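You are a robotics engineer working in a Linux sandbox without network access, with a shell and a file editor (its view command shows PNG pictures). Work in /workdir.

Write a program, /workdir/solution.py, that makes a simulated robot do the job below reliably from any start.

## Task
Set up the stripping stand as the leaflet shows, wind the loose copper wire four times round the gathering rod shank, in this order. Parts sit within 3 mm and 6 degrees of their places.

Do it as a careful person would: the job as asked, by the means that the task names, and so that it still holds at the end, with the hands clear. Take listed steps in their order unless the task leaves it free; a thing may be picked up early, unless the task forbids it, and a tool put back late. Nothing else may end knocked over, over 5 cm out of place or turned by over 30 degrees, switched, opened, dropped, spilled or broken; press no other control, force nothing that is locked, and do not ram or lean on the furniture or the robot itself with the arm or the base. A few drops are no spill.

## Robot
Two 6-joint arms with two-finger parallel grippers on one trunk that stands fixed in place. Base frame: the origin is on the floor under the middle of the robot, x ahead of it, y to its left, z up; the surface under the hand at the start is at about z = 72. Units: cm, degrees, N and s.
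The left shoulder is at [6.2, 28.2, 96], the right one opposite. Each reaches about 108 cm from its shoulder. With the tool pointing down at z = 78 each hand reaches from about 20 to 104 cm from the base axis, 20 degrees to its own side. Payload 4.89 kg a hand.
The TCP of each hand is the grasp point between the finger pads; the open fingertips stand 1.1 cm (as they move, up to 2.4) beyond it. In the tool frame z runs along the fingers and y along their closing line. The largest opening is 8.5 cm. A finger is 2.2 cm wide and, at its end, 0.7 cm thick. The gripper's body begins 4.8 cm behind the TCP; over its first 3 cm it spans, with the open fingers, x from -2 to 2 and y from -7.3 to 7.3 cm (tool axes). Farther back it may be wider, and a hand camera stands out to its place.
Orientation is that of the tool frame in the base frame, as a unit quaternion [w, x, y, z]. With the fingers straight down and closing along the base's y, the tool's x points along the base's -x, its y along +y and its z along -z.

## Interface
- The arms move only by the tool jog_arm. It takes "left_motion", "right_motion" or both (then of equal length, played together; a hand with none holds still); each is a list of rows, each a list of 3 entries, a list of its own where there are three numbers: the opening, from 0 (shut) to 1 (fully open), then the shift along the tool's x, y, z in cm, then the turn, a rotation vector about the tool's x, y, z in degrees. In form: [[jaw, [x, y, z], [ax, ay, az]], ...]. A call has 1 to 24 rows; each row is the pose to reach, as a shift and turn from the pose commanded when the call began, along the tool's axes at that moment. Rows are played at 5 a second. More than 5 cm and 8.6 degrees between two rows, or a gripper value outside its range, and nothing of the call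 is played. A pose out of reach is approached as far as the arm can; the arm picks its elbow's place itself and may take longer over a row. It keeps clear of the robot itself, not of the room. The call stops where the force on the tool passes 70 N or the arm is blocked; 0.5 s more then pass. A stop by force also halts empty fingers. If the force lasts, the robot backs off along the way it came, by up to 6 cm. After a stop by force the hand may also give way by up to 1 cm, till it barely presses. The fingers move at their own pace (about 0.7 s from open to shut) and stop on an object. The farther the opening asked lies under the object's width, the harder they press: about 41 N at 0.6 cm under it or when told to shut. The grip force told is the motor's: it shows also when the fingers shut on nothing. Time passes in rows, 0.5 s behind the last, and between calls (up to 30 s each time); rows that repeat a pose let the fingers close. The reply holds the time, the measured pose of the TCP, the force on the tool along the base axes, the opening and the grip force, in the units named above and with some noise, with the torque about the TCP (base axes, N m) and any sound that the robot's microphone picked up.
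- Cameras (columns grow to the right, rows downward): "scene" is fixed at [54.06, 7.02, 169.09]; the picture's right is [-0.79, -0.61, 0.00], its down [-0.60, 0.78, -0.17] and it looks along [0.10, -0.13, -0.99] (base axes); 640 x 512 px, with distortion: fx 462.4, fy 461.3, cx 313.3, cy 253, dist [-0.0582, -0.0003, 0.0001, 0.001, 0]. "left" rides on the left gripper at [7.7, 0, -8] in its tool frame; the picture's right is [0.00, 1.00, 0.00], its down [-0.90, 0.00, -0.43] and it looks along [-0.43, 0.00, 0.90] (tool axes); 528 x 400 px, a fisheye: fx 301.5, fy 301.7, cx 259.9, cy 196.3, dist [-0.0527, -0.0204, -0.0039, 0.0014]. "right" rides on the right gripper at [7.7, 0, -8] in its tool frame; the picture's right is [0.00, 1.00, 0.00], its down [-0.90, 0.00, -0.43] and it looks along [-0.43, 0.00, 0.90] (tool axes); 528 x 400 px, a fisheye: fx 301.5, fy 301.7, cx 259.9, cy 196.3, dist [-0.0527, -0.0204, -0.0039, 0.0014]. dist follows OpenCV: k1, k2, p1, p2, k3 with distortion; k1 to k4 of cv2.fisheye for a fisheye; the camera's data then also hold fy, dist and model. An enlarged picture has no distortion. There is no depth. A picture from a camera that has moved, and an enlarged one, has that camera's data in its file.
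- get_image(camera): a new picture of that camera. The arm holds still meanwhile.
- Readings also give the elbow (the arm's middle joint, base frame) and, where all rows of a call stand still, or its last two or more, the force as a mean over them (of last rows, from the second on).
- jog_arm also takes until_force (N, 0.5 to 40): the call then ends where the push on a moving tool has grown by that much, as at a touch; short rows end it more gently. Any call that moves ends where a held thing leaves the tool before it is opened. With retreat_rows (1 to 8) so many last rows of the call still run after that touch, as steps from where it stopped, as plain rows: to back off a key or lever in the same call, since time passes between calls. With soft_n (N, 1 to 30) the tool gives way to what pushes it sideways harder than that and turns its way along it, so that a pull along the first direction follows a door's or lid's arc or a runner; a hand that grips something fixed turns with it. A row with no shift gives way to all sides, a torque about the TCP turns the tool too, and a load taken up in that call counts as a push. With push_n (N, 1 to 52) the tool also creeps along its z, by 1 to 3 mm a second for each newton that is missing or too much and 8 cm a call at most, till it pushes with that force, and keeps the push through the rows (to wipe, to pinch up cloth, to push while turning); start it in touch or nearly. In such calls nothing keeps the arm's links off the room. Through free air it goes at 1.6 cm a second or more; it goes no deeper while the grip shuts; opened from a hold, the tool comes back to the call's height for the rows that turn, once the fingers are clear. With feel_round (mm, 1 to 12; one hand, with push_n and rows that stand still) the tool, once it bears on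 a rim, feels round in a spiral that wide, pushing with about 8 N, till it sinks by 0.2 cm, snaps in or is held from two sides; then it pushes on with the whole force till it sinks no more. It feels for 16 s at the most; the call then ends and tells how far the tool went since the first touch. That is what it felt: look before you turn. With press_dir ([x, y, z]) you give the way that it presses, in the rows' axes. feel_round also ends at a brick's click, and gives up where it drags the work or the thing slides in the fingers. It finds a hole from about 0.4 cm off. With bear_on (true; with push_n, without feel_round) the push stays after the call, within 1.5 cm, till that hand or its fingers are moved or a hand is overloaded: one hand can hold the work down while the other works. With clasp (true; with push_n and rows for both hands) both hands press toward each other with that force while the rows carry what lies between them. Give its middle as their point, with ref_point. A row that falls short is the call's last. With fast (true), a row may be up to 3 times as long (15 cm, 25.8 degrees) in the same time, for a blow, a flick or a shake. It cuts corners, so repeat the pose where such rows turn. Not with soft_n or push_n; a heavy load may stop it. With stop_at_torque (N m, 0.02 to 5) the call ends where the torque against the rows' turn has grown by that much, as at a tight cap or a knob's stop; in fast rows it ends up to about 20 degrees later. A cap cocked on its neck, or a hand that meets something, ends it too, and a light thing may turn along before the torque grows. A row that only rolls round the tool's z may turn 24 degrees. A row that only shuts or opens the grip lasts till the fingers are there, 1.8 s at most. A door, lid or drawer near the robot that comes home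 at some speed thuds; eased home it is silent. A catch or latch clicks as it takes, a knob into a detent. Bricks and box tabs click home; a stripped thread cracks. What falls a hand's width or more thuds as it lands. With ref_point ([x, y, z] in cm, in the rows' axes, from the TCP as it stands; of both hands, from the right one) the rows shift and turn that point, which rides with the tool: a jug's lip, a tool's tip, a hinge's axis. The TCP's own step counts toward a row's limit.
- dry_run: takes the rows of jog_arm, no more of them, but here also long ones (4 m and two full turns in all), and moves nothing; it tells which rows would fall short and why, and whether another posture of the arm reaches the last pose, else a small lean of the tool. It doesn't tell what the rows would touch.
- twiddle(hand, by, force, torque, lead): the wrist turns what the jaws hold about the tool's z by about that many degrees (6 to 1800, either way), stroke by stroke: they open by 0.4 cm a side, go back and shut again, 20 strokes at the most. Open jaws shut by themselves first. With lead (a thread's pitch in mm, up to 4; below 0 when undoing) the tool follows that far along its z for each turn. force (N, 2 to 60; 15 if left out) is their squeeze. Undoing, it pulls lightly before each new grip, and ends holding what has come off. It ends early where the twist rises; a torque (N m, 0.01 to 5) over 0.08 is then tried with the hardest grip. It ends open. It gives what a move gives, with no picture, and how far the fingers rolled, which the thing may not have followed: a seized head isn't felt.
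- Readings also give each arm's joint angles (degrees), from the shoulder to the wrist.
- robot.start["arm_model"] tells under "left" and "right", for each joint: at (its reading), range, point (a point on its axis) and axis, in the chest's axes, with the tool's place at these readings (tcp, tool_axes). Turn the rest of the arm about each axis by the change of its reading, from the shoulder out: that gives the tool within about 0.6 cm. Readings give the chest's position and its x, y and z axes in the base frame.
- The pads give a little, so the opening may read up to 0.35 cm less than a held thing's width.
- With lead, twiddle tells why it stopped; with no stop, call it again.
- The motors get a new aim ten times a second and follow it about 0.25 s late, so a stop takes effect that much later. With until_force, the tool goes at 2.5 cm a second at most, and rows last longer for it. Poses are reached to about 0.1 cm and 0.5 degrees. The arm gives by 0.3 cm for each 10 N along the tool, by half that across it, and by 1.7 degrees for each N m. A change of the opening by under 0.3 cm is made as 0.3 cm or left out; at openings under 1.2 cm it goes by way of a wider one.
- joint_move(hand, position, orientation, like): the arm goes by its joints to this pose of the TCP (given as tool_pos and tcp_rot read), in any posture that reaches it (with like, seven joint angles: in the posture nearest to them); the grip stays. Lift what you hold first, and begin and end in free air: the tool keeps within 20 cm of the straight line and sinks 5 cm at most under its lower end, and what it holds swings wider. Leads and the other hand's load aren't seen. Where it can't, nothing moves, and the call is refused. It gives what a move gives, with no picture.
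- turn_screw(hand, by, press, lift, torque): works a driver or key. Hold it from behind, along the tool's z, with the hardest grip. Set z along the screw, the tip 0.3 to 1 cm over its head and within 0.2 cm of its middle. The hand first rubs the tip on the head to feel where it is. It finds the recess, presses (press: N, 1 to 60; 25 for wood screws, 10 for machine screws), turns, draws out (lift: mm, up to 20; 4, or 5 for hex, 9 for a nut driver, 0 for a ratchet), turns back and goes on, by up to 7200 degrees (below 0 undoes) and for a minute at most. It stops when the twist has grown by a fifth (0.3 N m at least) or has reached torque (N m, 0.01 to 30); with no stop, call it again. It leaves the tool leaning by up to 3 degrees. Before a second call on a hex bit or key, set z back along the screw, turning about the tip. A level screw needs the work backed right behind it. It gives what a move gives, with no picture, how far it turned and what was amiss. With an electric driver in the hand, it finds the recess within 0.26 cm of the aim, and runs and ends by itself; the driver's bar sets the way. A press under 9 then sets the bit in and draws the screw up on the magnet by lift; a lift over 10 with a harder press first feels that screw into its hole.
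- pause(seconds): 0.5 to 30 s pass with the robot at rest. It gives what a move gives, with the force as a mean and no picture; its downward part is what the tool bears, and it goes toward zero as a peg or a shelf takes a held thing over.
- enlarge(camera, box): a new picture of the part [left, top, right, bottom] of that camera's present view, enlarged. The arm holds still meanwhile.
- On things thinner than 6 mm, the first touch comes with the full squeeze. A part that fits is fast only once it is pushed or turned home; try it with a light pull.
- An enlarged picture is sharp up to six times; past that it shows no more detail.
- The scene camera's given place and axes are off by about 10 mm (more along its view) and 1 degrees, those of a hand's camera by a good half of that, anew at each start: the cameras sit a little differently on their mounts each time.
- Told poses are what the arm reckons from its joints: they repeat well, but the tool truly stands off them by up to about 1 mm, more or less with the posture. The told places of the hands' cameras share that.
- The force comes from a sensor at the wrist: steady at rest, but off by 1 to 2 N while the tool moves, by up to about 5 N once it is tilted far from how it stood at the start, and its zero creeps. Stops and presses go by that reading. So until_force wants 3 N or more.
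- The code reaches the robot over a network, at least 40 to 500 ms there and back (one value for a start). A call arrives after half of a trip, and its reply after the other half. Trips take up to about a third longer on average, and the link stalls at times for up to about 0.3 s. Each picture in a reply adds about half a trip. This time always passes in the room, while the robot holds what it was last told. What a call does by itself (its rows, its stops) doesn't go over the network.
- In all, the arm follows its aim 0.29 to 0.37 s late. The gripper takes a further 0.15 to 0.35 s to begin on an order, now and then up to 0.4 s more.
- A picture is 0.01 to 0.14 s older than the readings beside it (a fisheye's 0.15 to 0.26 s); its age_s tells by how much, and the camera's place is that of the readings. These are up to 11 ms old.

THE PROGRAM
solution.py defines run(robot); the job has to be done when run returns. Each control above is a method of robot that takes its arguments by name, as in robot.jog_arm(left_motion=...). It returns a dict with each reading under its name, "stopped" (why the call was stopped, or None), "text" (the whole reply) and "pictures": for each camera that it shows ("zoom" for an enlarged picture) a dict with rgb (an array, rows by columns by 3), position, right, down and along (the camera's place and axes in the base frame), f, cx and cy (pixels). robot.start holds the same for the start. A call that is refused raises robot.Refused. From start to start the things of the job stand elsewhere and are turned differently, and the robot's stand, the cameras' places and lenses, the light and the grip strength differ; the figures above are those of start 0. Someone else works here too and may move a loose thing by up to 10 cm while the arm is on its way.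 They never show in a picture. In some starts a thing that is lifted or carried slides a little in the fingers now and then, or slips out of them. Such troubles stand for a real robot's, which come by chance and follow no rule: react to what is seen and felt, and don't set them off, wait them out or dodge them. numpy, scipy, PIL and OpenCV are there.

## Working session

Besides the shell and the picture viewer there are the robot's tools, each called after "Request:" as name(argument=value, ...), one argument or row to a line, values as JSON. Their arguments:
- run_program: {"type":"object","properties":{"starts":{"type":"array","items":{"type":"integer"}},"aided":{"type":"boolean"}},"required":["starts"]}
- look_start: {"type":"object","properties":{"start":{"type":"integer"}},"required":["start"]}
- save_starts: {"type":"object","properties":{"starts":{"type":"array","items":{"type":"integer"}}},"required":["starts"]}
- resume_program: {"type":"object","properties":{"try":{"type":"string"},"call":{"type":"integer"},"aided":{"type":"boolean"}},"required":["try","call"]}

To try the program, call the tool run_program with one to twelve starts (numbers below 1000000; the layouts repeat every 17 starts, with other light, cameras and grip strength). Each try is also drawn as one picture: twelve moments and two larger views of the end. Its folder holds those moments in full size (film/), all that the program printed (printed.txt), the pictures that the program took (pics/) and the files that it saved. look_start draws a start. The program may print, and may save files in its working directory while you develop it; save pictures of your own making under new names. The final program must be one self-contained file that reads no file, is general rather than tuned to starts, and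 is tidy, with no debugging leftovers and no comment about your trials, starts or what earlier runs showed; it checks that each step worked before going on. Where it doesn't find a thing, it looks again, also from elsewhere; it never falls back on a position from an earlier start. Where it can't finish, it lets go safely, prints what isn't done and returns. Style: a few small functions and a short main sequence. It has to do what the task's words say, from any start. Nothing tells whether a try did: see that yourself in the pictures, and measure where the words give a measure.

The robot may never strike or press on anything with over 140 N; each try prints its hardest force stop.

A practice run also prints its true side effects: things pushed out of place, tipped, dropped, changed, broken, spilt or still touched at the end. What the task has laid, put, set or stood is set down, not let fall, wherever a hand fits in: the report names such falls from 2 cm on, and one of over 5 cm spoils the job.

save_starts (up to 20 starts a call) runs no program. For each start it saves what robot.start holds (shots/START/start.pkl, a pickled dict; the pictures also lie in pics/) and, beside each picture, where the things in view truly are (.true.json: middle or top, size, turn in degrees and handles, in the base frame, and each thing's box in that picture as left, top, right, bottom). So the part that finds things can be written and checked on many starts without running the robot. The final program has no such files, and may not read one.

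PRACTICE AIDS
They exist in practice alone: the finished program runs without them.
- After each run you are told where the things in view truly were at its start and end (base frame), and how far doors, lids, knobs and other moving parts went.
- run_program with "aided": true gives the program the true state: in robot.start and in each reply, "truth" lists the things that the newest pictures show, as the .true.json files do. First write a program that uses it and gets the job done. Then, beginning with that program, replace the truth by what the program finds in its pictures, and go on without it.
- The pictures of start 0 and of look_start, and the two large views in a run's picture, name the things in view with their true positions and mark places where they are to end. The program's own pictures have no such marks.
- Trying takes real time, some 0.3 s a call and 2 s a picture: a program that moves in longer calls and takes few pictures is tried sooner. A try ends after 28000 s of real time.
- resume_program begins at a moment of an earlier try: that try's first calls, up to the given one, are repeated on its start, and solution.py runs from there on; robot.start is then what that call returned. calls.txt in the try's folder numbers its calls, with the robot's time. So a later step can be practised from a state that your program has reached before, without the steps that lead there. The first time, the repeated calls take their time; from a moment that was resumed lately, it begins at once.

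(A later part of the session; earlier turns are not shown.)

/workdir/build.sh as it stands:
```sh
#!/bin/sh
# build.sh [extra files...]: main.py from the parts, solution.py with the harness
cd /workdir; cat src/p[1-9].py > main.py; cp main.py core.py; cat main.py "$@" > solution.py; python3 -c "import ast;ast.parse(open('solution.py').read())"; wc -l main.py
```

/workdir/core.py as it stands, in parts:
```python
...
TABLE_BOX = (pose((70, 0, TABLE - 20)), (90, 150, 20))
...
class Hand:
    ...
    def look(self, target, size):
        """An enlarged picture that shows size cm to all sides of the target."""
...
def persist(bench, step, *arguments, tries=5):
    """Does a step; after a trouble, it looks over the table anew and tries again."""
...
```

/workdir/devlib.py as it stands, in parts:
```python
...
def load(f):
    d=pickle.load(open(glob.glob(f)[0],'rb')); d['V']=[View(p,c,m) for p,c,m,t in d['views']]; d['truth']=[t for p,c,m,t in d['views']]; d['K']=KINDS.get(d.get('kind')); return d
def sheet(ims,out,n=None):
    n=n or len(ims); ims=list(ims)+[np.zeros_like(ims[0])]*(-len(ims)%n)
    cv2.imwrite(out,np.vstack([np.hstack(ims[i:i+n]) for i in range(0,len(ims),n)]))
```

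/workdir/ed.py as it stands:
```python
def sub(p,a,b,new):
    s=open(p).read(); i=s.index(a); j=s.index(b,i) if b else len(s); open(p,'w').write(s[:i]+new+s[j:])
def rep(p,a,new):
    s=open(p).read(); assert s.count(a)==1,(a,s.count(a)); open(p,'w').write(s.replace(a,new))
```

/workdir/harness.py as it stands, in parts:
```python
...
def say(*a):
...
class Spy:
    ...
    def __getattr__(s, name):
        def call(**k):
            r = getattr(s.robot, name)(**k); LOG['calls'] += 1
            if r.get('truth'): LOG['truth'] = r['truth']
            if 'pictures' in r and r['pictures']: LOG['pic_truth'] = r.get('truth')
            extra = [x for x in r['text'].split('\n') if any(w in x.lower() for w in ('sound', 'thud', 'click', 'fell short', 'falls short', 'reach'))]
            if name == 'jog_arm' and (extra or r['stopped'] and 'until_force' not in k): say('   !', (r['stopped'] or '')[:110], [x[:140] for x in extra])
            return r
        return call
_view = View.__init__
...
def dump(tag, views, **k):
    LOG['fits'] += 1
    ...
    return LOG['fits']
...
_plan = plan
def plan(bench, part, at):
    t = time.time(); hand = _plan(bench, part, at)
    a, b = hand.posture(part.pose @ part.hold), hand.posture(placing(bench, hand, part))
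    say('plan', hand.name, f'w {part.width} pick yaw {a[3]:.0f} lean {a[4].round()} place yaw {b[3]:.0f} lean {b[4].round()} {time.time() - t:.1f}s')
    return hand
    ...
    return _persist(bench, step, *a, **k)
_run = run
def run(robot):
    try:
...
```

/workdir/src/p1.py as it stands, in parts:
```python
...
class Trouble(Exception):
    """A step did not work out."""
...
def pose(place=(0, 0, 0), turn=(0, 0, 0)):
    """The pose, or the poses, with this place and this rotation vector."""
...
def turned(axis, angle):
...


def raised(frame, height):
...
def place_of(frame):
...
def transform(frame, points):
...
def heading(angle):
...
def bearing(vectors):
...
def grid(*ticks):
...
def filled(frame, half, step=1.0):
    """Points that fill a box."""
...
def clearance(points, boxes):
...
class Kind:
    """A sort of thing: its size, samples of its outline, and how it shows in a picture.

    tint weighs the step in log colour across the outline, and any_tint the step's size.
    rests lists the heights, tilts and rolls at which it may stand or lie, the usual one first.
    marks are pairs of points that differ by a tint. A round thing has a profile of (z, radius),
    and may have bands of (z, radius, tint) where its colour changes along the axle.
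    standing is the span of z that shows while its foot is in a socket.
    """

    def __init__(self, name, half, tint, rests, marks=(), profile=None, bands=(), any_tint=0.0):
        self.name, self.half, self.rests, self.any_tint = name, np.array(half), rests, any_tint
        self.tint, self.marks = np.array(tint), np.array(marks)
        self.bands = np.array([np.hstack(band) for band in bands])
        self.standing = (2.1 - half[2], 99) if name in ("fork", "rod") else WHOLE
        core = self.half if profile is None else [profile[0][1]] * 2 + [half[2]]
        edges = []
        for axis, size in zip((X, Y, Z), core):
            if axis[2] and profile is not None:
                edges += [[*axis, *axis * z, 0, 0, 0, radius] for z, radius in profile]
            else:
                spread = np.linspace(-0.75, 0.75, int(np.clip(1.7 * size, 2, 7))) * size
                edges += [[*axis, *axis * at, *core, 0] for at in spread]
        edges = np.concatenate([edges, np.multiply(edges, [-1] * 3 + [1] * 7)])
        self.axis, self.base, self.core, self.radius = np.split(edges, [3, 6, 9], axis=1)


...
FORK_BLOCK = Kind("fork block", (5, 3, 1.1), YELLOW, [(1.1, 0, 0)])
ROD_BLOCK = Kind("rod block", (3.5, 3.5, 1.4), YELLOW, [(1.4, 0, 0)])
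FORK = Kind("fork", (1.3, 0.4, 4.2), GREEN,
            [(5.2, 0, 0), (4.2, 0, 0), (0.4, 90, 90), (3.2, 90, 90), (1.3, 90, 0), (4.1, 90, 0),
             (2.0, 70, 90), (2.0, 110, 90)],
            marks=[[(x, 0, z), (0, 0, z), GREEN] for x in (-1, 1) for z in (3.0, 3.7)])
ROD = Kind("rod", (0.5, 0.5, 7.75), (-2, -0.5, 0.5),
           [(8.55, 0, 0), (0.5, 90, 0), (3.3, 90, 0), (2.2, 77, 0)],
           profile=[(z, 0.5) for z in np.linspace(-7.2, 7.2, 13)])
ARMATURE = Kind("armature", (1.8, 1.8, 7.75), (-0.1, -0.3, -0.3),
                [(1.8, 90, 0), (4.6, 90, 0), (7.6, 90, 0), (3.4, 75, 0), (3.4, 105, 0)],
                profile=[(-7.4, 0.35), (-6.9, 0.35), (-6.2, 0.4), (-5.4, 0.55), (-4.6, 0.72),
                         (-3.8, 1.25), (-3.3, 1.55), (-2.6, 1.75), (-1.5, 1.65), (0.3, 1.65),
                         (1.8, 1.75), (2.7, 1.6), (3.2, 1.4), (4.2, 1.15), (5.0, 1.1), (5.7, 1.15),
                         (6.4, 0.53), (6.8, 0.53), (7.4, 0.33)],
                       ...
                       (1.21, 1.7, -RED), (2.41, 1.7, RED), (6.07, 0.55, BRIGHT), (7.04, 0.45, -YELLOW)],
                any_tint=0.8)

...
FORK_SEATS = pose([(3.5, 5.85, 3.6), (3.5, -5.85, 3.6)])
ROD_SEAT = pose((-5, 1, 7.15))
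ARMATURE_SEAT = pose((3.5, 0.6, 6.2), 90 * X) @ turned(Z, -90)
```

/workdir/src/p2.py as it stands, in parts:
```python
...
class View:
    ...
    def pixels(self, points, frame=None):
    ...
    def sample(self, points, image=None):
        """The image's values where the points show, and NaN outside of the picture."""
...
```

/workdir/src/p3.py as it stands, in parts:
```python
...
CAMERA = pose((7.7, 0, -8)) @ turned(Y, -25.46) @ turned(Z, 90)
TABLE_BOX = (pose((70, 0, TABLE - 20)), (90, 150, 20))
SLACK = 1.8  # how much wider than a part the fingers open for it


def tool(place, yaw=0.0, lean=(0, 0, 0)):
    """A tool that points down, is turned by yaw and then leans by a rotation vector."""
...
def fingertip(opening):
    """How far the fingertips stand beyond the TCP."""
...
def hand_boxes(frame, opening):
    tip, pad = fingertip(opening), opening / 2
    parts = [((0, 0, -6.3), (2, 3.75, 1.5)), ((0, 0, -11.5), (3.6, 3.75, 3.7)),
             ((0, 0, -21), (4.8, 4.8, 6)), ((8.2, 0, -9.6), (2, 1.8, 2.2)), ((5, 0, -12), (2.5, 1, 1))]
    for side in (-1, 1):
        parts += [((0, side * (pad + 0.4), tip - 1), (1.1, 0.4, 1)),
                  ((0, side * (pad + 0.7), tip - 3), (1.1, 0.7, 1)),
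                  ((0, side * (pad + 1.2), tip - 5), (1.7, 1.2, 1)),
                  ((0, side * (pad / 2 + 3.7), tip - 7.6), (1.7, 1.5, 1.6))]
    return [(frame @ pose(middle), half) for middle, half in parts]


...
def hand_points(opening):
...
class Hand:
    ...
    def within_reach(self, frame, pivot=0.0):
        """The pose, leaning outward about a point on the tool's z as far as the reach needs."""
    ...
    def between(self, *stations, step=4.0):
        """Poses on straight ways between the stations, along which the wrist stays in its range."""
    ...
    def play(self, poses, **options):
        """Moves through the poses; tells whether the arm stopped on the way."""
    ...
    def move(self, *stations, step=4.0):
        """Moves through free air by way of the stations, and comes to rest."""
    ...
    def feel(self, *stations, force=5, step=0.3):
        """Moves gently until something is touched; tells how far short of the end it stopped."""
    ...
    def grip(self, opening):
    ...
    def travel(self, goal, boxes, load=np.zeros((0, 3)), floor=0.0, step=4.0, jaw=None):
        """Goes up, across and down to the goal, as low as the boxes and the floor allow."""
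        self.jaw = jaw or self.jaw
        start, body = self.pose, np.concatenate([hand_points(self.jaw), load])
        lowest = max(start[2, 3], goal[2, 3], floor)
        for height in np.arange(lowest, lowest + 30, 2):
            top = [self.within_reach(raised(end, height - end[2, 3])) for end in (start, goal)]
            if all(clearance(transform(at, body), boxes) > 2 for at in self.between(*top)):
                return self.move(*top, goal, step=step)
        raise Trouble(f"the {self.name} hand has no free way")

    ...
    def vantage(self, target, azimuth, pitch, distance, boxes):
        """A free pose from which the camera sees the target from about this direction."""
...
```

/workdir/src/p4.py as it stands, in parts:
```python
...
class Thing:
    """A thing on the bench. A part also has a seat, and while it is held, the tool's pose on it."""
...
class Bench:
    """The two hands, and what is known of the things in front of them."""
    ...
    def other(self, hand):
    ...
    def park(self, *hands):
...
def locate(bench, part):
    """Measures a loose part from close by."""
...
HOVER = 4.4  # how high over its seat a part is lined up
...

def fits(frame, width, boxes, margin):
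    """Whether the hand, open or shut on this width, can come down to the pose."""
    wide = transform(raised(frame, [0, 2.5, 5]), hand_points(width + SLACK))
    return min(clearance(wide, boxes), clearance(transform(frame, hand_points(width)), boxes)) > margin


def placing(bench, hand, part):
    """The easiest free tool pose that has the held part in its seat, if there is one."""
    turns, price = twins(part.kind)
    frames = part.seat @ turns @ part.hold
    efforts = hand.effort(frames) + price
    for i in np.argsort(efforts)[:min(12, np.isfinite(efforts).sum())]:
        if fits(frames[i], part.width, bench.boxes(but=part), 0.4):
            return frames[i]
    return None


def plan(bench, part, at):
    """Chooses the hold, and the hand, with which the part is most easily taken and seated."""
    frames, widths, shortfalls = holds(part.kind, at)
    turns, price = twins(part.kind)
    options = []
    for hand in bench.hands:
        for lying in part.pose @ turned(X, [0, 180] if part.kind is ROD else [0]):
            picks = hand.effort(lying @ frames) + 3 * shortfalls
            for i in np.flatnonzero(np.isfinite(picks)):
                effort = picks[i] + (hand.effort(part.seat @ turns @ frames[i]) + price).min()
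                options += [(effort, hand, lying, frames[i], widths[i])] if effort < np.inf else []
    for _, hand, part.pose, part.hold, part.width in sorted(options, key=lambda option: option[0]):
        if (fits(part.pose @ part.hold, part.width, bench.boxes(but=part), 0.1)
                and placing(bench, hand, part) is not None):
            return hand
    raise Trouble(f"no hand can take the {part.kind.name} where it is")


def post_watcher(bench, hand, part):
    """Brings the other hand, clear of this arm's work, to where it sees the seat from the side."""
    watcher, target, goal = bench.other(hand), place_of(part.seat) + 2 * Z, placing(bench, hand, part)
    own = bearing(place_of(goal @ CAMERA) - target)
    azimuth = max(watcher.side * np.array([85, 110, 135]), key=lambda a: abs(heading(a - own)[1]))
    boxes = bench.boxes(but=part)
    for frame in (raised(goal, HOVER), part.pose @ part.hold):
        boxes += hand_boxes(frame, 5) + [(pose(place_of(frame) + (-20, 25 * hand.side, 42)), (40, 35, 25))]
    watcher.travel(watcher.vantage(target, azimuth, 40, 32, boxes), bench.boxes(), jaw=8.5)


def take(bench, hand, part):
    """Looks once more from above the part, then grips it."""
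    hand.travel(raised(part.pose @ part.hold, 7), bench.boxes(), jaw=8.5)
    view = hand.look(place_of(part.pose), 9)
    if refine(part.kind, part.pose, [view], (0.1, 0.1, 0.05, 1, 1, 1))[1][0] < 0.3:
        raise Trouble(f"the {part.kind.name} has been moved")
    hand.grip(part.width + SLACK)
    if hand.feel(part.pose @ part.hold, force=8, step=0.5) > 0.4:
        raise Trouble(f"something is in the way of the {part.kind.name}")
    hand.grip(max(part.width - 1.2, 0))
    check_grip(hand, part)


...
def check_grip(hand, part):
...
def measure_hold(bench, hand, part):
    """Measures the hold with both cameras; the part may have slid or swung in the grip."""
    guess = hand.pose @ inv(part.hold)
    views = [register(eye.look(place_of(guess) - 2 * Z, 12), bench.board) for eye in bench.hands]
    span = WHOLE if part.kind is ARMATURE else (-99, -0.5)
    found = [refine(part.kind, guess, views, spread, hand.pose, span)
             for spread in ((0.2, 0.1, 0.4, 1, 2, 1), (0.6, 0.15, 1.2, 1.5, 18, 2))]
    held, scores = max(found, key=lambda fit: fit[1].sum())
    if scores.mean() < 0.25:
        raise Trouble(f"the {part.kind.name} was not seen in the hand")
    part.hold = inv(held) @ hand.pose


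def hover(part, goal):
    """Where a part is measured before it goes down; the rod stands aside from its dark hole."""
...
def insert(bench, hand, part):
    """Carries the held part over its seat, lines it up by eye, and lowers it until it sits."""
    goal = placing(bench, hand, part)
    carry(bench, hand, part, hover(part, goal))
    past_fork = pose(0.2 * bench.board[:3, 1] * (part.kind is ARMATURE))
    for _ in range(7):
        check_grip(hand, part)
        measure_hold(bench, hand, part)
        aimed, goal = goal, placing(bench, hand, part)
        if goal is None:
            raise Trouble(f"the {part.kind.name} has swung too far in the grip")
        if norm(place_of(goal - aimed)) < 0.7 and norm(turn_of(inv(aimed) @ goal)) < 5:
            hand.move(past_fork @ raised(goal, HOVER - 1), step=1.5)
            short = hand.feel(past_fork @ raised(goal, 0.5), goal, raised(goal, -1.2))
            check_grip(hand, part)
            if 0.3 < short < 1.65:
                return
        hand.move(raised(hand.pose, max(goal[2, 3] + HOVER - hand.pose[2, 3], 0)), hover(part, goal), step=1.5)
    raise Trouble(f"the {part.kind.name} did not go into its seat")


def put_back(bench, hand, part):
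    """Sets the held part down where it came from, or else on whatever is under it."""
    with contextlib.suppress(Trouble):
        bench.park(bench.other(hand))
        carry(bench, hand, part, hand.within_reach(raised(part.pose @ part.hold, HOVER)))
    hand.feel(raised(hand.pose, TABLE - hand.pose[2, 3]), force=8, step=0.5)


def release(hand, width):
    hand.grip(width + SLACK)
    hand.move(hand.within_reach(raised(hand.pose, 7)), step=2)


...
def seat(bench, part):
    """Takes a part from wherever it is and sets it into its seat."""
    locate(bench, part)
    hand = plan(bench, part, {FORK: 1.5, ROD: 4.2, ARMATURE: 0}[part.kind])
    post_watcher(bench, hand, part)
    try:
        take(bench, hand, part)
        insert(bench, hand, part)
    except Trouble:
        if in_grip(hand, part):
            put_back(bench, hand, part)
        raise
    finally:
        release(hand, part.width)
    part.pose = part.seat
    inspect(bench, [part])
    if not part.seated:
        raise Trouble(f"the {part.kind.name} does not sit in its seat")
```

View /workdir/tmp/a.png

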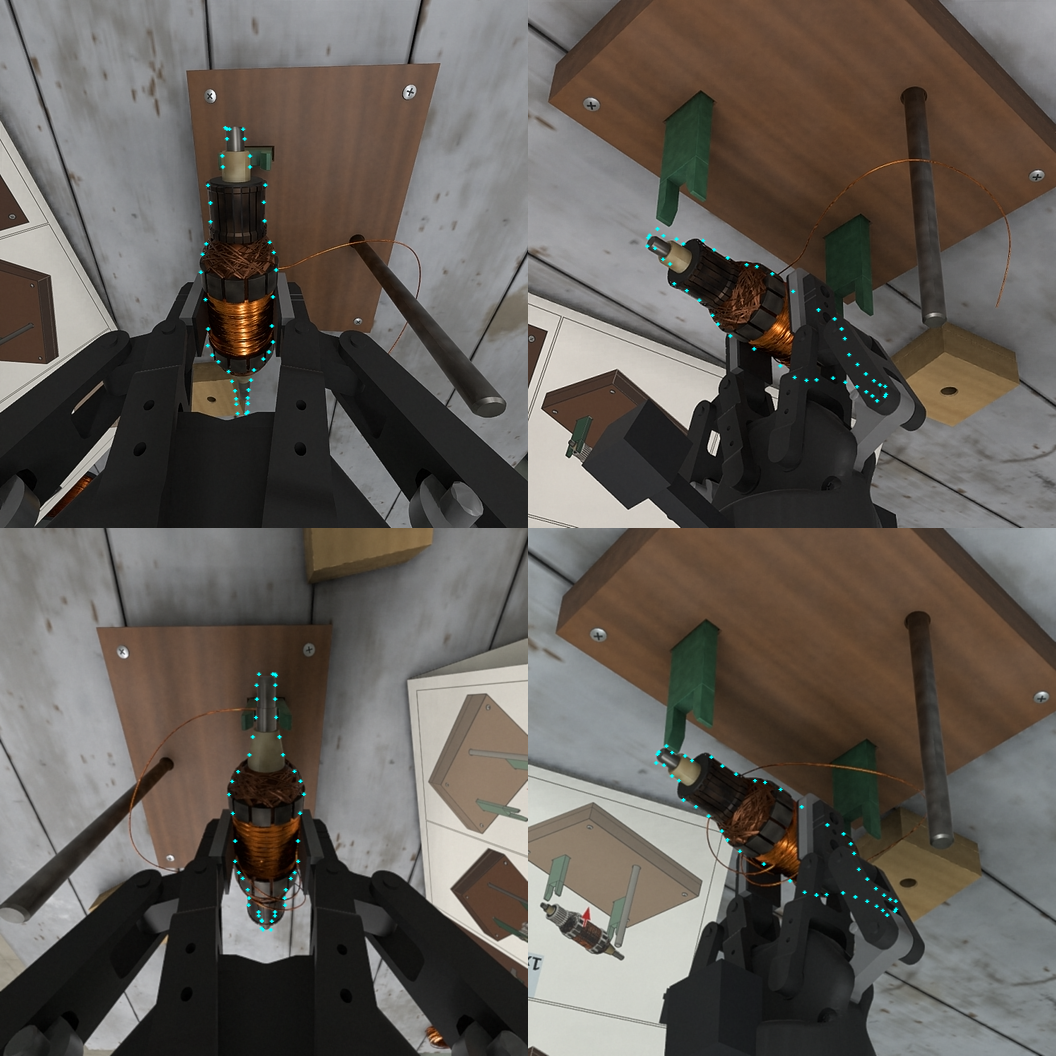

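```bash
cd /workdir && python3 - <<'E'
from ed import *
p='src/p4.py'
rep(p,'((0.2, 0.1, 0.4, 1, 2, 1), (0.6, 0.15, 1.2, 1.5, 18, 2))','((0.2, 0.1, 0.4, 0, 2, 0), (0.6, 0.1, 1.2, 0, 18, 0))')
rep(p,'''    boxes = bench.boxes(but=part)
    for frame in (raised(goal, HOVER), part.pose @ part.hold):
        boxes += hand_boxes(frame, 5) + [(pose(place_of(frame) + (-20, 25 * hand.side, 42)), (40, 35, 25))]
    watcher.travel(watcher.vantage(target, azimuth, 40, 32, boxes), bench.boxes(), jaw=8.5)
''','''    arm = pose(place_of(hand.pose) + (-20, 25 * hand.side, 40)), (40, 35, 25)
    boxes = bench.boxes(but=part) + hand_boxes(hand.pose, 5) + [arm]
    watcher.travel(watcher.vantage(target, azimuth, 40, 32, boxes), boxes, jaw=8.5)
''')
rep(p,'''    watcher, target, goal = bench.other(hand), place_of(part.seat) + 2 * Z, placing(bench, hand, part)
    own = bearing(place_of(goal @ CAMERA) - target)
''','''    watcher, target = bench.other(hand), place_of(part.seat) + 2 * Z
    own = bearing(place_of(hand.pose @ CAMERA) - target)
''')
rep(p,'''    post_watcher(bench, hand, part)
    try:
''','''    bench.park(bench.other(hand))
    try:
''')
rep(p,'''hover(part, goal))
    past_fork''','''hover(part, goal))
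    post_watcher(bench, hand, part)
    past_fork''')
rep(p,'''def fits(frame, width, boxes, margin):
    """Whether the hand, open or shut on this width, can come down to the pose."""
    wide = transform(raised(frame, [0, 2.5, 5]), hand_points(width + SLACK))
    return min(clearance(wide, boxes), clearance(transform(frame, hand_points(width)), boxes)) > margin
''','''def fits(bench, part, frame, margin):
    """Whether the hand, open for the part or shut on it, can come down to the pose."""
    wide = transform(raised(frame, [0, 2.5, 5]), hand_points(part.width + part.kind.slack))
    shut = transform(frame, hand_points(part.width))
    return all(clearance(body, bench.boxes(but=part)) > margin for body in (shut, wide))
''')
rep(p,'fits(frames[i], part.width, bench.boxes(but=part), 0.4)','fits(bench, part, frames[i], 0.4)')
rep(p,'''        if (fits(part.pose @ part.hold, part.width, bench.boxes(but=part), 0.1)
                and placing(bench, hand, part) is not None):''','''        if fits(bench, part, part.pose @ part.hold, 0.1) and placing(bench, hand, part) is not None:''')
rep(p,'hand.grip(part.width + SLACK)','hand.grip(part.width + part.kind.slack)')
rep(p,'''def release(hand, width):
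    hand.grip(width + SLACK)''','''def release(hand, opening):
    hand.grip(opening)''')
rep(p,'release(hand, part.width)','release(hand, part.width + part.kind.slack)')
rep('src/p3.py','SLACK = 1.8  # how much wider than a part the fingers open for it\n','')
p='src/p1.py'
rep(p,'bands=(), any_tint=0.0):','bands=(),\n                 any_tint=0.0, slack=1.1):')
rep(p,'self.tint, self.marks = np.array(tint), np.array(marks)','self.tint, self.marks, self.slack = np.array(tint), np.array(marks), slack')
rep(p,'any_tint=0.8)','any_tint=0.8, slack=2.0)')
rep(p,'''in a socket.
''','''in a socket, and slack is how much
    wider than the thing the fingers open for it.
''')
E
./build.sh harness.py; cat > t9.py <<'E'
from devlib import *
import sys
class R: start=dict(left_opening=8.5,right_opening=8.5)
def mk(bx,by,seated):
    b=Bench(R); b.board=pose((bx,by,73.4))
    b.blocks=[Thing(FORK_BLOCK,pose((bx,by-25,73.1),30*Z)),Thing(ROD_BLOCK,pose((bx+10,by+20,73.4)))]
    b.parts=[Thing(k,None,b.board@s) for k,s in zip((FORK,FORK,ROD,ARMATURE),(*FORK_SEATS,ROD_SEAT,ARMATURE_SEAT))]
    for p in b.parts[:seated]: p.pose=p.seat; p.seated=True
    return b
if __name__=='__main__':
  for bx,by in ((83.8,0),(68.8,-10)):
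    for name,idx,rest in (('flat',1,(0.4,90,90)),('edge',1,(1.3,90,0)),('rod',2,(.5,90,0)),('arm',3,(1.8,90,0))):
        b=mk(bx,by,idx); part=b.parts[idx]
        for dx,dy in ((-12,-17),(12,-17),(-14,0),(-10,18)):
            s=''; t=time.time()
            for yaw in range(0,360,20):
                part.pose=pose((bx+dx,by+dy,72+rest[0]),yaw*Z)@turned(Y,rest[1])@turned(Z,rest[2])
                try: h=plan(b,part,{FORK:1.5,ROD:4.2,ARMATURE:0}[part.kind]); s+=h.name[0]
                except Trouble: s+='.'
            print(bx,name,dx,dy,s,f'{time.time()-t:.0f}s',flush=True)
E
OMP_NUM_THREADS=1 timeout 560 python3 t9.py
```

```text
792 main.py
83.8 flat -12 -17 rrrrrrrrrrrrrrrrrr 1s
83.8 flat 12 -17 .......rrrrrrr.... 0s
83.8 flat -14 0 ...lrrlllrrrrrrrrr 1s
83.8 flat -10 18 .llllllllllllrrr.. 1s
83.8 edge -12 -17 rrrrrrrrrllrrrrrrr 0s
83.8 edge 12 -17 ......rrr..rrr.... 0s
83.8 edge -14 0 rlllrrrrrrllllrrrr 1s
83.8 edge -10 18 llllllllllllllllll 1s
83.8 rod -12 -17 rrrrrrrrrrrrrrrrrr 7s
83.8 rod 12 -17 rrrrr.r.rrrrrr.r.r 5s
83.8 rod -14 0 lrrlrlrlllrrlrlrll 10s
83.8 rod -10 18 llllllllllllllllll 6s
83.8 arm -12 -17 rrrrrrrrrrrrrrrllr 1s
83.8 arm 12 -17 .......rrrrrrr.... 1s
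83.8 arm -14 0 lllllllrrrrrrrllll 1s
83.8 arm -10 18 llllllllllllllllll 1s
68.8 flat -12 -17 rrrrrrrrrrlrrrrrrr 1s
68.8 flat 12 -17 ...rrrrrrrrrrrrrr. 1s
68.8 flat -14 0 rrrrrrrrrrrrrrrrrr 1s
68.8 flat -10 18 rrrrrrrrrrrrrrrrrr 1s
68.8 edge -12 -17 rrrrrrrrrllrrrrrrr 0s
68.8 edge 12 -17 ..rrrrrrrlrrrrrrrr 0s
68.8 edge -14 0 rrrrrrrrrrlrrrrrrr 1s
68.8 edge -10 18 rrllrrrrrrllllrrrr 1s
68.8 rod -12 -17 rrrrrrrrrrrrrrrrrr 7s
68.8 rod 12 -17 rrrrrrrrrrrrrrrrrr 5s
68.8 rod -14 0 rrrrrrrlrrrrrrrrlr 10s
68.8 rod -10 18 lrrrrlllllrrrrllll 9s
68.8 arm -12 -17 rrrrrrrrrrrrrrrrrr 1s
68.8 arm 12 -17 rrrrrrrrrrrrrrrrrr 0s
68.8 arm -14 0 rrrrrrrrrrrrrrrlll 1s
68.8 arm -10 18 llllrrrrrrrrrrllll 1s
```

```bash
cd /workdir && python3 - <<'E'
from ed import *
p='src/p4.py'
rep(p,'''            return hand
    raise Trouble(f"no hand can take the {part.kind.name} where it is")
''','''            return hand
    return None


def drag(bench, part):
    """Presses shut fingers on a lying part, and draws it toward the robot and into the open."""
    def room(shift):
        scraping = min(clearance(body + shift / 3, boxes), clearance(body + shift, boxes), 0)
        return min(clearance(body + shift, boxes), 4) + 3 * scraping - 0.2 * shift[0]

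    boxes, body = bench.boxes(but=part)[1:], filled(raised(part.pose, 0.2), part.kind.half)
    shift = max(7 * heading(np.arange(0, 360, 15)), key=room)
    hand = bench.hands[int(part.pose[1, 3] < bench.board[1, 3])]
    top = place_of(part.pose) + (abs(part.pose[2, :2]) @ part.kind.half[:2] + fingertip(0)) * Z
    frames = [hand.within_reach(tool(top + aside, yaw), fingertip(0))
              for aside in (0 * shift, 0.06 * shift) for yaw in range(-90, 91, 15)]
    frame = max(frames, key=lambda at: min(clearance(transform(at, hand_points(0)), boxes), 0.3))
    bench.park(bench.other(hand))
    hand.travel(raised(frame, 4), bench.boxes(), jaw=0)
    hand.feel(raised(frame, -1.5), force=4)
    hand.play(hand.between(hand.pose, pose(shift) @ hand.pose, step=0.4), push_n=6)
    hand.move(hand.within_reach(raised(hand.pose, 7)), step=2)
''')
rep(p,'''    bench.park(bench.other(hand))
    try:
''','''    if hand is None:
        drag(bench, part)
        raise Trouble(f"the {part.kind.name} had to be drawn into the open")
    bench.park(bench.other(hand))
    try:
''')
rep(p,'''            short = hand.feel(past_fork @ raised(goal, 0.5), goal, raised(goal, -1.2))
            check_grip(hand, part)
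            if 0.3 < short < 1.65:
                return
''','''            hand.feel(past_fork @ raised(goal, 0.5), goal, raised(goal, -1.2))
            if hand.pose[2, 3] > goal[2, 3] + 1.4 and part.kind is not ARMATURE:
                hand.play([hand.pose], push_n=8, feel_round=3, press_dir=(-hand.pose[2, :3]).tolist())
            check_grip(hand, part)
            if -0.9 < hand.pose[2, 3] - goal[2, 3] < 0.45:
                return
''')
rep(p,'"""Chooses the hold, and the hand, with which the part is most easily taken and seated."""','"""Chooses the hold and the hand, if any, with which the part is best taken and seated."""')
p='src/p3.py'
rep(p,'self.jaw = jaw or self.jaw','self.jaw = self.jaw if jaw is None else jaw')
p='harness.py'
rep(p,"""hand = _plan(bench, part, at)
""","""hand = _plan(bench, part, at)
    if hand is None: say('no plan'); return None
""")
rep(p,"""            return r
        return call""","""            if 'push_n' in k: say('   push:', r['stopped'], r['text'][:200].replace('\\n', ' | ') if 'feel_round' in k else '', r['left_tool_pos' if 'left_motion' in k else 'right_tool_pos'])
            return r
        return call""")
rep(p,'''_run = run
''','''def restore(robot, state):
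    robot.start = robot.pause(seconds=0.5)
    bench = Bench(robot); bench.board = state['board']
    for h, m in zip(bench.hands, state['mounts']): h.mount = m
    bench.blocks = [Thing(k, p) for k, p in zip((FORK_BLOCK, ROD_BLOCK), state['blocks'])]
    for k, (p, s, d) in zip((FORK, FORK, ROD, ARMATURE), state['parts']):
        bench.parts.append(Thing(k, p, s)); bench.parts[-1].seated = d
    return bench
_run = run
''')
E
cat > dev.sh <<'E'
#!/bin/sh
# dev.sh state.pkl snippet.py : snippet defines _run(robot), STATE is embedded
cd /workdir; python3 -c "
import sys,pickle,numpy as np
print('STATE = pickle.loads(%r)' % open(sys.argv[1],'rb').read())" "$1" > tmp/state.py; shift
./build.sh harness.py tmp/state.py "$@"
E
chmod +x dev.sh; ls runs/019_start46/state*; cat > tmp/snip.py <<'E'
def _run(robot):
    bench = restore(robot, STATE)
    part = bench.parts[1]; bench.blocks[0].pose = pose((62.6,-19.4,73.1), 6*Z)
    part.pose = pose((73.43,-13.34,73.34), 7*Z) @ turned(Y, 90)
    drag(bench, part)
    locate(bench, part)
    drag(bench, part)
    locate(bench, part)
    bench.parts[1].seat = pose((0, 0.25, 0)) @ bench.parts[1].seat
    seat(bench, part)
E
./dev.sh runs/019_start46/state_76.pkl tmp/snip.py
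```

```text
runs/019_start46/state_0.pkl
runs/019_start46/state_23.pkl
runs/019_start46/state_76.pkl
817 main.py
```

Request:
resume_program(
  try="runs/019_start46",
  call=235,
  aided=true,
)

```text
start 46: the program ran to its end; ended at 604 s after 19 calls; force stops 0; side effects: none; picture: runs/020_start46/film.png
truly, at the start (base frame, cm): stand fork middle [62.1, -16.3, 77.2], turned -83.0 degrees; stand fork middle [62.7, -21.3, 77.2], turned -83.0 degrees; gathering rod middle [83.0, 23.7, 80.5], turned -79.0 degrees; scorched armature middle [72.3, 26.0, 73.8], turned -88.0 degrees; loose copper wire middle [70.3, 26.6, 73.4]; gathering rod shank top [83.0, 23.7, 80.5], turned -86.0 degrees; slotted block middle [62.4, -18.8, 73.1], turned -83.0 degrees; rod block middle [83.0, 23.7, 73.4], turned -79.0 degrees
truly, at the end (base frame, cm): stand fork middle [77.3, 5.8, 77.0], turned 89.0 degrees; stand fork middle [76.3, -21.6, 72.4], turned 6.0 degrees; gathering rod middle [83.0, 23.7, 80.5], turned -79.0 degrees; scorched armature middle [72.3, 26.0, 73.8], turned -88.0 degrees; loose copper wire middle [70.3, 26.6, 73.4]; gathering rod shank top [83.0, 23.7, 80.5], turned -86.0 degrees; slotted block middle [62.6, -19.4, 73.1], turned -84.0 degrees; leaflet middle [104.6, 7.2, 85.3], turned -102.0 degrees; rod block middle [83.0, 23.7, 73.4], turned -79.0 degrees
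[3|554]   feel right short 1.46 [-0.8, 0.2, 2.1] 0.0
[4|554]    push: None  [76.91, -19.38, 75.26]
[10|574] search1 fork 0.74 [ 74.52 -15.01  72.46] z [ 1.    0.09 -0.02] err [ 0.02 -0.01  0.06] true yaw 6.0 tilt 90
[12|585]   feel right short 1.43 [-0.9, 0.5, 2.0] 0.0
[13|585]    push: None  [76.34, -21.67, 75.19]
[19|604] search2 fork 0.14 [ 72.04 -18.51  77.19] z [-0.  0.  1.] err [-4.26  3.09  4.79] true yaw 6.0 tilt 90
Traceback (most recent call last):
  File "solution.py", line 900, in run
    _run(Spy(robot))
    ~~~~^^^^^^^^^^^^
  File "solution.py", line 912, in _run
    locate(bench, part)
    ~~~~~~^^^^^^^^^^^^^
  File "solution.py", line 589, in locate
    raise Trouble(f"the {part.kind.name} is not where it was seen")
<run_path>.Trouble: the fork is not where it was seen

[19|604] end real 388s pictures 4
```

```bash
cd /workdir && cat > tmp/snip.py <<'E'
def _run(robot):
    bench = restore(robot, STATE)
    part = bench.parts[1]; bench.blocks[0].pose = pose((62.6,-19.4,73.1), 6*Z)
    part.pose = pose((73.43,-13.34,73.34), 7*Z) @ turned(Y, 90)
    bench.parts[1].seat = pose((0, 0.27, 0)) @ bench.parts[1].seat
    persist(bench, seat, part, tries=2)
    part = bench.parts[2]
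    part.seat = pose((0.25, 0.2, 0)) @ part.seat
    persist(bench, seat, part, tries=1)
E
./dev.sh runs/019_start46/state_76.pkl tmp/snip.py
```

```text
817 main.py
```

Request:
resume_program(
  try="runs/019_start46",
  call=235,
  aided=true,
)

```text
start 46: the program ran to its end; ended at 622 s after 31 calls; force stops 0; side effects: none; picture: runs/021_start46/film.png
truly, at the start (base frame, cm): stand fork middle [62.1, -16.3, 77.2], turned -83.0 degrees; stand fork middle [62.7, -21.3, 77.2], turned -83.0 degrees; gathering rod middle [83.0, 23.7, 80.5], turned -79.0 degrees; scorched armature middle [72.3, 26.0, 73.8], turned -88.0 degrees; loose copper wire middle [70.3, 26.6, 73.4]; gathering rod shank top [83.0, 23.7, 80.5], turned -86.0 degrees; slotted block middle [62.4, -18.8, 73.1], turned -83.0 degrees; rod block middle [83.0, 23.7, 73.4], turned -79.0 degrees
truly, at the end (base frame, cm): stand fork middle [77.3, 5.8, 77.0], turned 89.0 degrees; stand fork middle [73.4, -13.4, 73.3], turned -83.0 degrees; gathering rod middle [83.0, 23.7, 80.5], turned -79.0 degrees; scorched armature middle [72.3, 26.0, 73.8], turned -88.0 degrees; loose copper wire middle [70.3, 26.6, 73.4]; gathering rod shank top [83.0, 23.7, 80.5], turned -86.0 degrees; slotted block middle [62.6, -19.4, 73.1], turned -84.0 degrees; leaflet middle [104.6, 7.2, 85.3], turned -102.0 degrees; rod block middle [83.0, 23.7, 73.4], turned -79.0 degrees
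[1|545] ===== seat fork
[5|555] search1 fork 0.69 [ 73.46 -13.32  73.34] z [ 0.99  0.11 -0.02] err [0.06 0.08 0.04] true yaw -83.0 tilt 90
[5|555] plan right w 0.8 pick yaw 7 lean [-3. 31.  0.] place yaw -0 lean [ -0. -60.   0.] 0.0s
[7|560]   fit2 fork [0.55] moved [-0.01 -0.07 -0.  ] [-0.7 -1.   0.2] err [0.05 0.01 0.03] true yaw -83.0 tilt 90
[9|566]   feel right short 0.81 [-0.8, 0.1, 2.2] 1.87
Trouble: something is in the way of the fork.
[25|608] search6 fork 0.69 [ 73.44 -13.36  73.36] z [ 0.99  0.12 -0.03] err [0.04 0.04 0.06] true yaw -83.0 tilt 90
[25|608] plan right w 0.8 pick yaw 7 lean [-4. 31.  0.] place yaw -0 lean [ -0. -60.   0.] 0.0s
[27|614]   fit7 fork [0.52] moved [-0.36 -0.07  0.01] [-0.5  2.   0. ] err [-0.32 -0.03  0.07] true yaw -83.0 tilt 90
[29|619]   feel right short 0.87 [-0.7, 0.6, 1.8] 1.91
Trouble: something is in the way of the fork.
Traceback (most recent call last):
  File "solution.py", line 900, in run
    _run(Spy(robot))
    ~~~~^^^^^^^^^^^^
  File "solution.py", line 910, in _run
    persist(bench, seat, part, tries=2)
    ~~~~~~~^^^^^^^^^^^^^^^^^^^^^^^^^^^^
  File "solution.py", line 888, in persist
    return _persist(bench, step, *a, **k)
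  File "solution.py", line 809, in persist
    raise Trouble(f"gave up after {tries} tries")
<run_path>.Trouble: gave up after 2 tries

[31|622] end real 59s pictures 10
```

```bash
cd /workdir && cat >> devlib.py <<'E'
def boxdraw(im,v,boxes,scale=1,col=(0,255,255)):
    for F,h in boxes:
        c=transform(F,grid(*[(-x,x) for x in h])); p=(v.pixels(c)+.5)*scale-.5
        for i in range(8):
            for j in range(i):
                if bin(i^j).count('1')==1: cv2.line(im,tuple(int(x) for x in p[i]),tuple(int(x) for x in p[j]),col,1,cv2.LINE_AA)
    return im
E
cat > tmp/snip.py <<'E'
def _run(robot):
    bench = restore(robot, STATE)
    L, R = bench.hands
    bench.park()
    R.move(tool((62, -12, 96), 0)); R.grip(1.9)
    L.jaw = 8.5
    out = []
    # side view of the right hand's fingers by the left camera
    R.move(tool((66, -8, 92), 90))
    tg = place_of(R.pose) + 1.5 * Z
    L.travel(L.vantage(tg, 90, 10, 30, [TABLE_BOX]), bench.boxes())
    for o in (1.9, 3.7, 5.6, 0):
        R.grip(o); R.move(R.pose)
        v = L.look(tg, 8); dump('hand', [v], hand=R.pose, opening=R.opening)
E
./dev.sh runs/019_start46/state_76.pkl tmp/snip.py
```

```text
817 main.py
```

Request:
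resume_program(
  try="runs/019_start46",
  call=235,
  aided=true,
)

```text
start 46: the program ran to its end; ended at 575 s after 19 calls; force stops 0; side effects: none; picture: runs/022_start46/film.png
truly, at the start (base frame, cm): stand fork middle [62.1, -16.3, 77.2], turned -83.0 degrees; stand fork middle [62.7, -21.3, 77.2], turned -83.0 degrees; gathering rod middle [83.0, 23.7, 80.5], turned -79.0 degrees; scorched armature middle [72.3, 26.0, 73.8], turned -88.0 degrees; loose copper wire middle [70.3, 26.6, 73.4]; gathering rod shank top [83.0, 23.7, 80.5], turned -86.0 degrees; slotted block middle [62.4, -18.8, 73.1], turned -83.0 degrees; rod block middle [83.0, 23.7, 73.4], turned -79.0 degrees
truly, at the end (base frame, cm): stand fork middle [77.3, 5.8, 77.0], turned 89.0 degrees; stand fork middle [73.4, -13.4, 73.3], turned -83.0 degrees; gathering rod middle [83.0, 23.7, 80.5], turned -79.0 degrees; scorched armature middle [72.3, 26.0, 73.8], turned -88.0 degrees; loose copper wire middle [70.3, 26.6, 73.4]; gathering rod shank top [83.0, 23.7, 80.5], turned -86.0 degrees; slotted block middle [62.6, -19.4, 73.1], turned -84.0 degrees; rod block middle [83.0, 23.7, 73.4], turned -79.0 degrees; leaflet middle [104.6, 7.2, 85.3], turned -102.0 degrees
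[19|574] end real 23s pictures 4
```

```bash
cd /workdir && OMP_NUM_THREADS=1 python3 - <<'E'
from devlib import *
ims=[]
for f in sorted(glob.glob('runs/022_start46/f*hand.pkl')):
    d=load(f); v=d['V'][0]; H=d['hand']
    yy=np.arange(-6.5,6.5,.025); zz=np.arange(-9.5,3.5,.025)
    P=np.stack(np.broadcast_arrays(0.0,yy[None],zz[:,None]),-1)
    eye=transform(inv(H),place_of(v.frame)[None])[0]; P[...,0]=np.sign(eye[0])*0.9
    im=np.nan_to_num(v.sample(transform(H,P.reshape(-1,3)).reshape(P.shape),v.rgb))[...,::-1]
    im=(255*(im/255)**.55).astype(np.uint8).copy()
    for F,h in hand_boxes(pose(),d['opening']):
        c=place_of(F)
        if c[0]==0: cv2.rectangle(im,(int((c[1]-h[1]+6.5)/.025),int((c[2]-h[2]+9.5)/.025)),(int((c[1]+h[1]+6.5)/.025),int((c[2]+h[2]+9.5)/.025)),(0,255,255),1)
    print(eye,d['opening']); ims.append(im)
sheet(ims,'tmp/a.png',2)
E
```

```text
[-28.17624979   0.43088096 -10.67501536] 1.87
[-28.17625209   0.43084429 -10.67497838] 3.67
[-28.17624979   0.43084414 -10.6750152 ] 5.68
[-28.17624974   0.43084397 -10.67505382] 0.0
```

View /workdir/tmp/a.png

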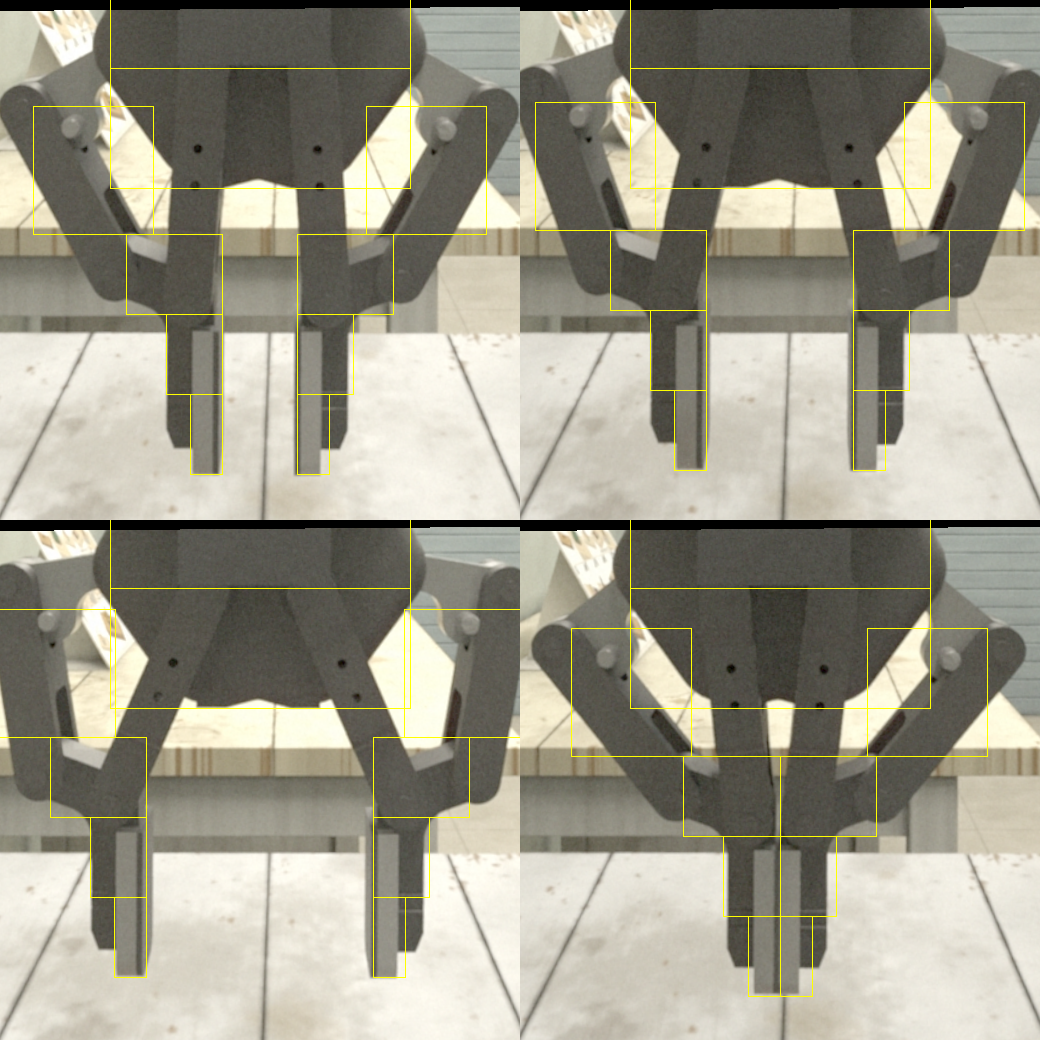

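```bash
cd /workdir && python3 - <<'E'
from ed import *
p='src/p3.py'
sub(p,'        parts += [((0, side * (pad + 0.4)','    return [(frame @ pose(middle)','''        parts += [((0, side * (pad + 0.35), tip - 0.3), (1.1, 0.35, 0.3)),
                  ((0, side * (pad + 0.7), tip - 2.3), (1.1, 0.7, 1.7)),
                  ((0, side * (pad + 1.9), tip - 5), (1.7, 1.9, 1)),
                  ((0, side * (pad / 4 + 4.6), tip - 8), (1.7, 1.7, 2))]
''')
rep(p,'parts = [((0, 0, -6.3), (2, 3.75, 1.5)), ((0, 0, -11.5), (3.6, 3.75, 3.7))','parts = [((0, 0, -6.3), (2, 3.75, 1.5)), ((0, 0, -11.5), (3.6, 4.2, 3.7))')
E
cat > tmp/snip.py <<'E'
def _run(robot):
    bench = restore(robot, STATE)
    part = bench.parts[1]; bench.blocks[0].pose = pose((62.6,-19.4,73.1), 6*Z)
    part.pose = pose((73.43,-13.34,73.34), 7*Z) @ turned(Y, 90)
    bench.parts[1].seat = pose((0, 0.27, 0)) @ bench.parts[1].seat
    persist(bench, seat, part, tries=4)
    part = bench.parts[2]
    part.seat = pose((0.25, 0.2, 0)) @ part.seat
    persist(bench, seat, part, tries=1)
E
./dev.sh runs/019_start46/state_76.pkl tmp/snip.py
```

```text
817 main.py
```

Request:
resume_program(
  try="runs/019_start46",
  call=235,
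  aided=true,
)

```text
start 46: the program ran to its end; ended at 803 s after 95 calls; force stops 0; side effects: none; picture: runs/023_start46/film.png
truly, at the start (base frame, cm): stand fork middle [62.1, -16.3, 77.2], turned -83.0 degrees; stand fork middle [62.7, -21.3, 77.2], turned -83.0 degrees; gathering rod middle [83.0, 23.7, 80.5], turned -79.0 degrees; scorched armature middle [72.3, 26.0, 73.8], turned -88.0 degrees; loose copper wire middle [70.3, 26.6, 73.4]; gathering rod shank top [83.0, 23.7, 80.5], turned -86.0 degrees; slotted block middle [62.4, -18.8, 73.1], turned -83.0 degrees; rod block middle [83.0, 23.7, 73.4], turned -79.0 degrees
truly, at the end (base frame, cm): stand fork middle [77.3, 5.8, 77.0], turned 89.0 degrees; stand fork middle [72.4, -8.4, 75.2], turned -67.0 degrees; gathering rod middle [83.0, 23.7, 80.5], turned -79.0 degrees; scorched armature middle [72.3, 26.0, 73.8], turned -88.0 degrees; loose copper wire middle [70.3, 26.6, 73.4]; gathering rod shank top [83.0, 23.7, 80.5], turned -86.0 degrees; slotted block middle [62.6, -19.4, 73.1], turned -84.0 degrees; rod block middle [83.0, 23.7, 73.4], turned -79.0 degrees; leaflet middle [104.6, 7.2, 85.3], turned -102.0 degrees
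 -25.32, 75.19]
Trouble: the fork had to be drawn into the open.
[44|674] search9 fork 0.78 [ 75.02 -25.3   72.42] z [ 0.99  0.1  -0.01] err [0.02 0.   0.02] true yaw 6.0 tilt 90
[44|674] plan right w 2.6 pick yaw 5 lean [-6. 30.  0.] place yaw 90 lean [60. -0.  0.] 0.0s
[46|679]   fit10 fork [0.76] moved [-0.09 -0.01 -0.01] [ 0.  -0.7 -0.1] err [-0.07 -0.01  0.01] true yaw 6.0 tilt 90
[48|684]   feel right short 0.02 [-0.5, 1.1, 0.6] 3.67
[55|699]   fit11 fork [0.89 0.86] moved [-0.01 -0.02 -0.12] [-1.3  0.  -0. ] err [-0.04 -0.03 -0.06] true yaw 93.0 tilt 1
[55|699]   fit12 fork [0.89 0.86] moved [-0.01  0.   -0.11] [-1.5  0.  -0. ] err [-0.04 -0.01 -0.06] true yaw 93.0 tilt 1
[58|704]    ! stopped in row 14 (right hand): the held thing left the tool; the commanded pose is now the measured one ['heard: thud']
[60|715]   feel right short 2.82 [-0.7, 0.3, 3.3] 1.41
Trouble: the fork has swung too far in the grip.
[72|739] search13 fork 0.85 [72.35 -8.55 75.1 ] z [ 0.47  0.88 -0.01] err [-0.05 -0.15 -0.1 ] true yaw -67.0 tilt 90
[72|739] search14 rod 0.77 [83.05 23.45 80.55] z [-0. -0.  1.] err [ 0.05 -0.25  0.05] true yaw -79.0 tilt 0
[72|739] search15 armature 0.75 [72.3  25.97 73.74] z [ 0.03 -1.   -0.01] err [ 0.   -0.03 -0.06] true yaw -88.0 tilt 0
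[76|757] search16 fork 0.93 [72.34 -8.48 75.24] z [ 0.46  0.89 -0.02] err [-0.06 -0.08  0.04] true yaw -67.0 tilt 90
[76|757] plan right w 2.6 pick yaw 63 lean [-28.  14.   0.] place yaw 90 lean [60. -0.  0.] 0.1s
[79|764]   fit17 fork [0.91] moved [-0.05 -0.04 -0.  ] [-0.2 -0.2  0.1] err [-0.11 -0.12  0.04] true yaw -67.0 tilt 90
[81|770]   feel right short 0.03 [0.8, 0.7, 0.5] 3.63
[88|784]   fit18 fork [0.88 0.87] moved [-0.03 -0.07 -0.04] [-1.1  0.   0. ] err [-0.01 -0.11 -0.07] true yaw -90.0 tilt 1
[88|784]   fit19 fork [0.89 0.86] moved [-0.02 -0.04 -0.04] [-1.8  0.   0. ] err [-0.   -0.08 -0.06] true yaw -90.0 tilt 1
[93|800]   feel right short 5.56 [0.4, 0.5, 0.2] 2.6
Trouble: the fork has swung too far in the grip.
Traceback (most recent call last):
  File "solution.py", line 900, in run
    _run(Spy(robot))
    ~~~~^^^^^^^^^^^^
  File "solution.py", line 910, in _run
    persist(bench, seat, part, tries=4)
    ~~~~~~~^^^^^^^^^^^^^^^^^^^^^^^^^^^^
  File "solution.py", line 888, in persist
    return _persist(bench, step, *a, **k)
  File "solution.py", line 809, in persist
    raise Trouble(f"gave up after {tries} tries")
<run_path>.Trouble: gave up after 4 tries

[95|803] end real 211s pictures 26
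```

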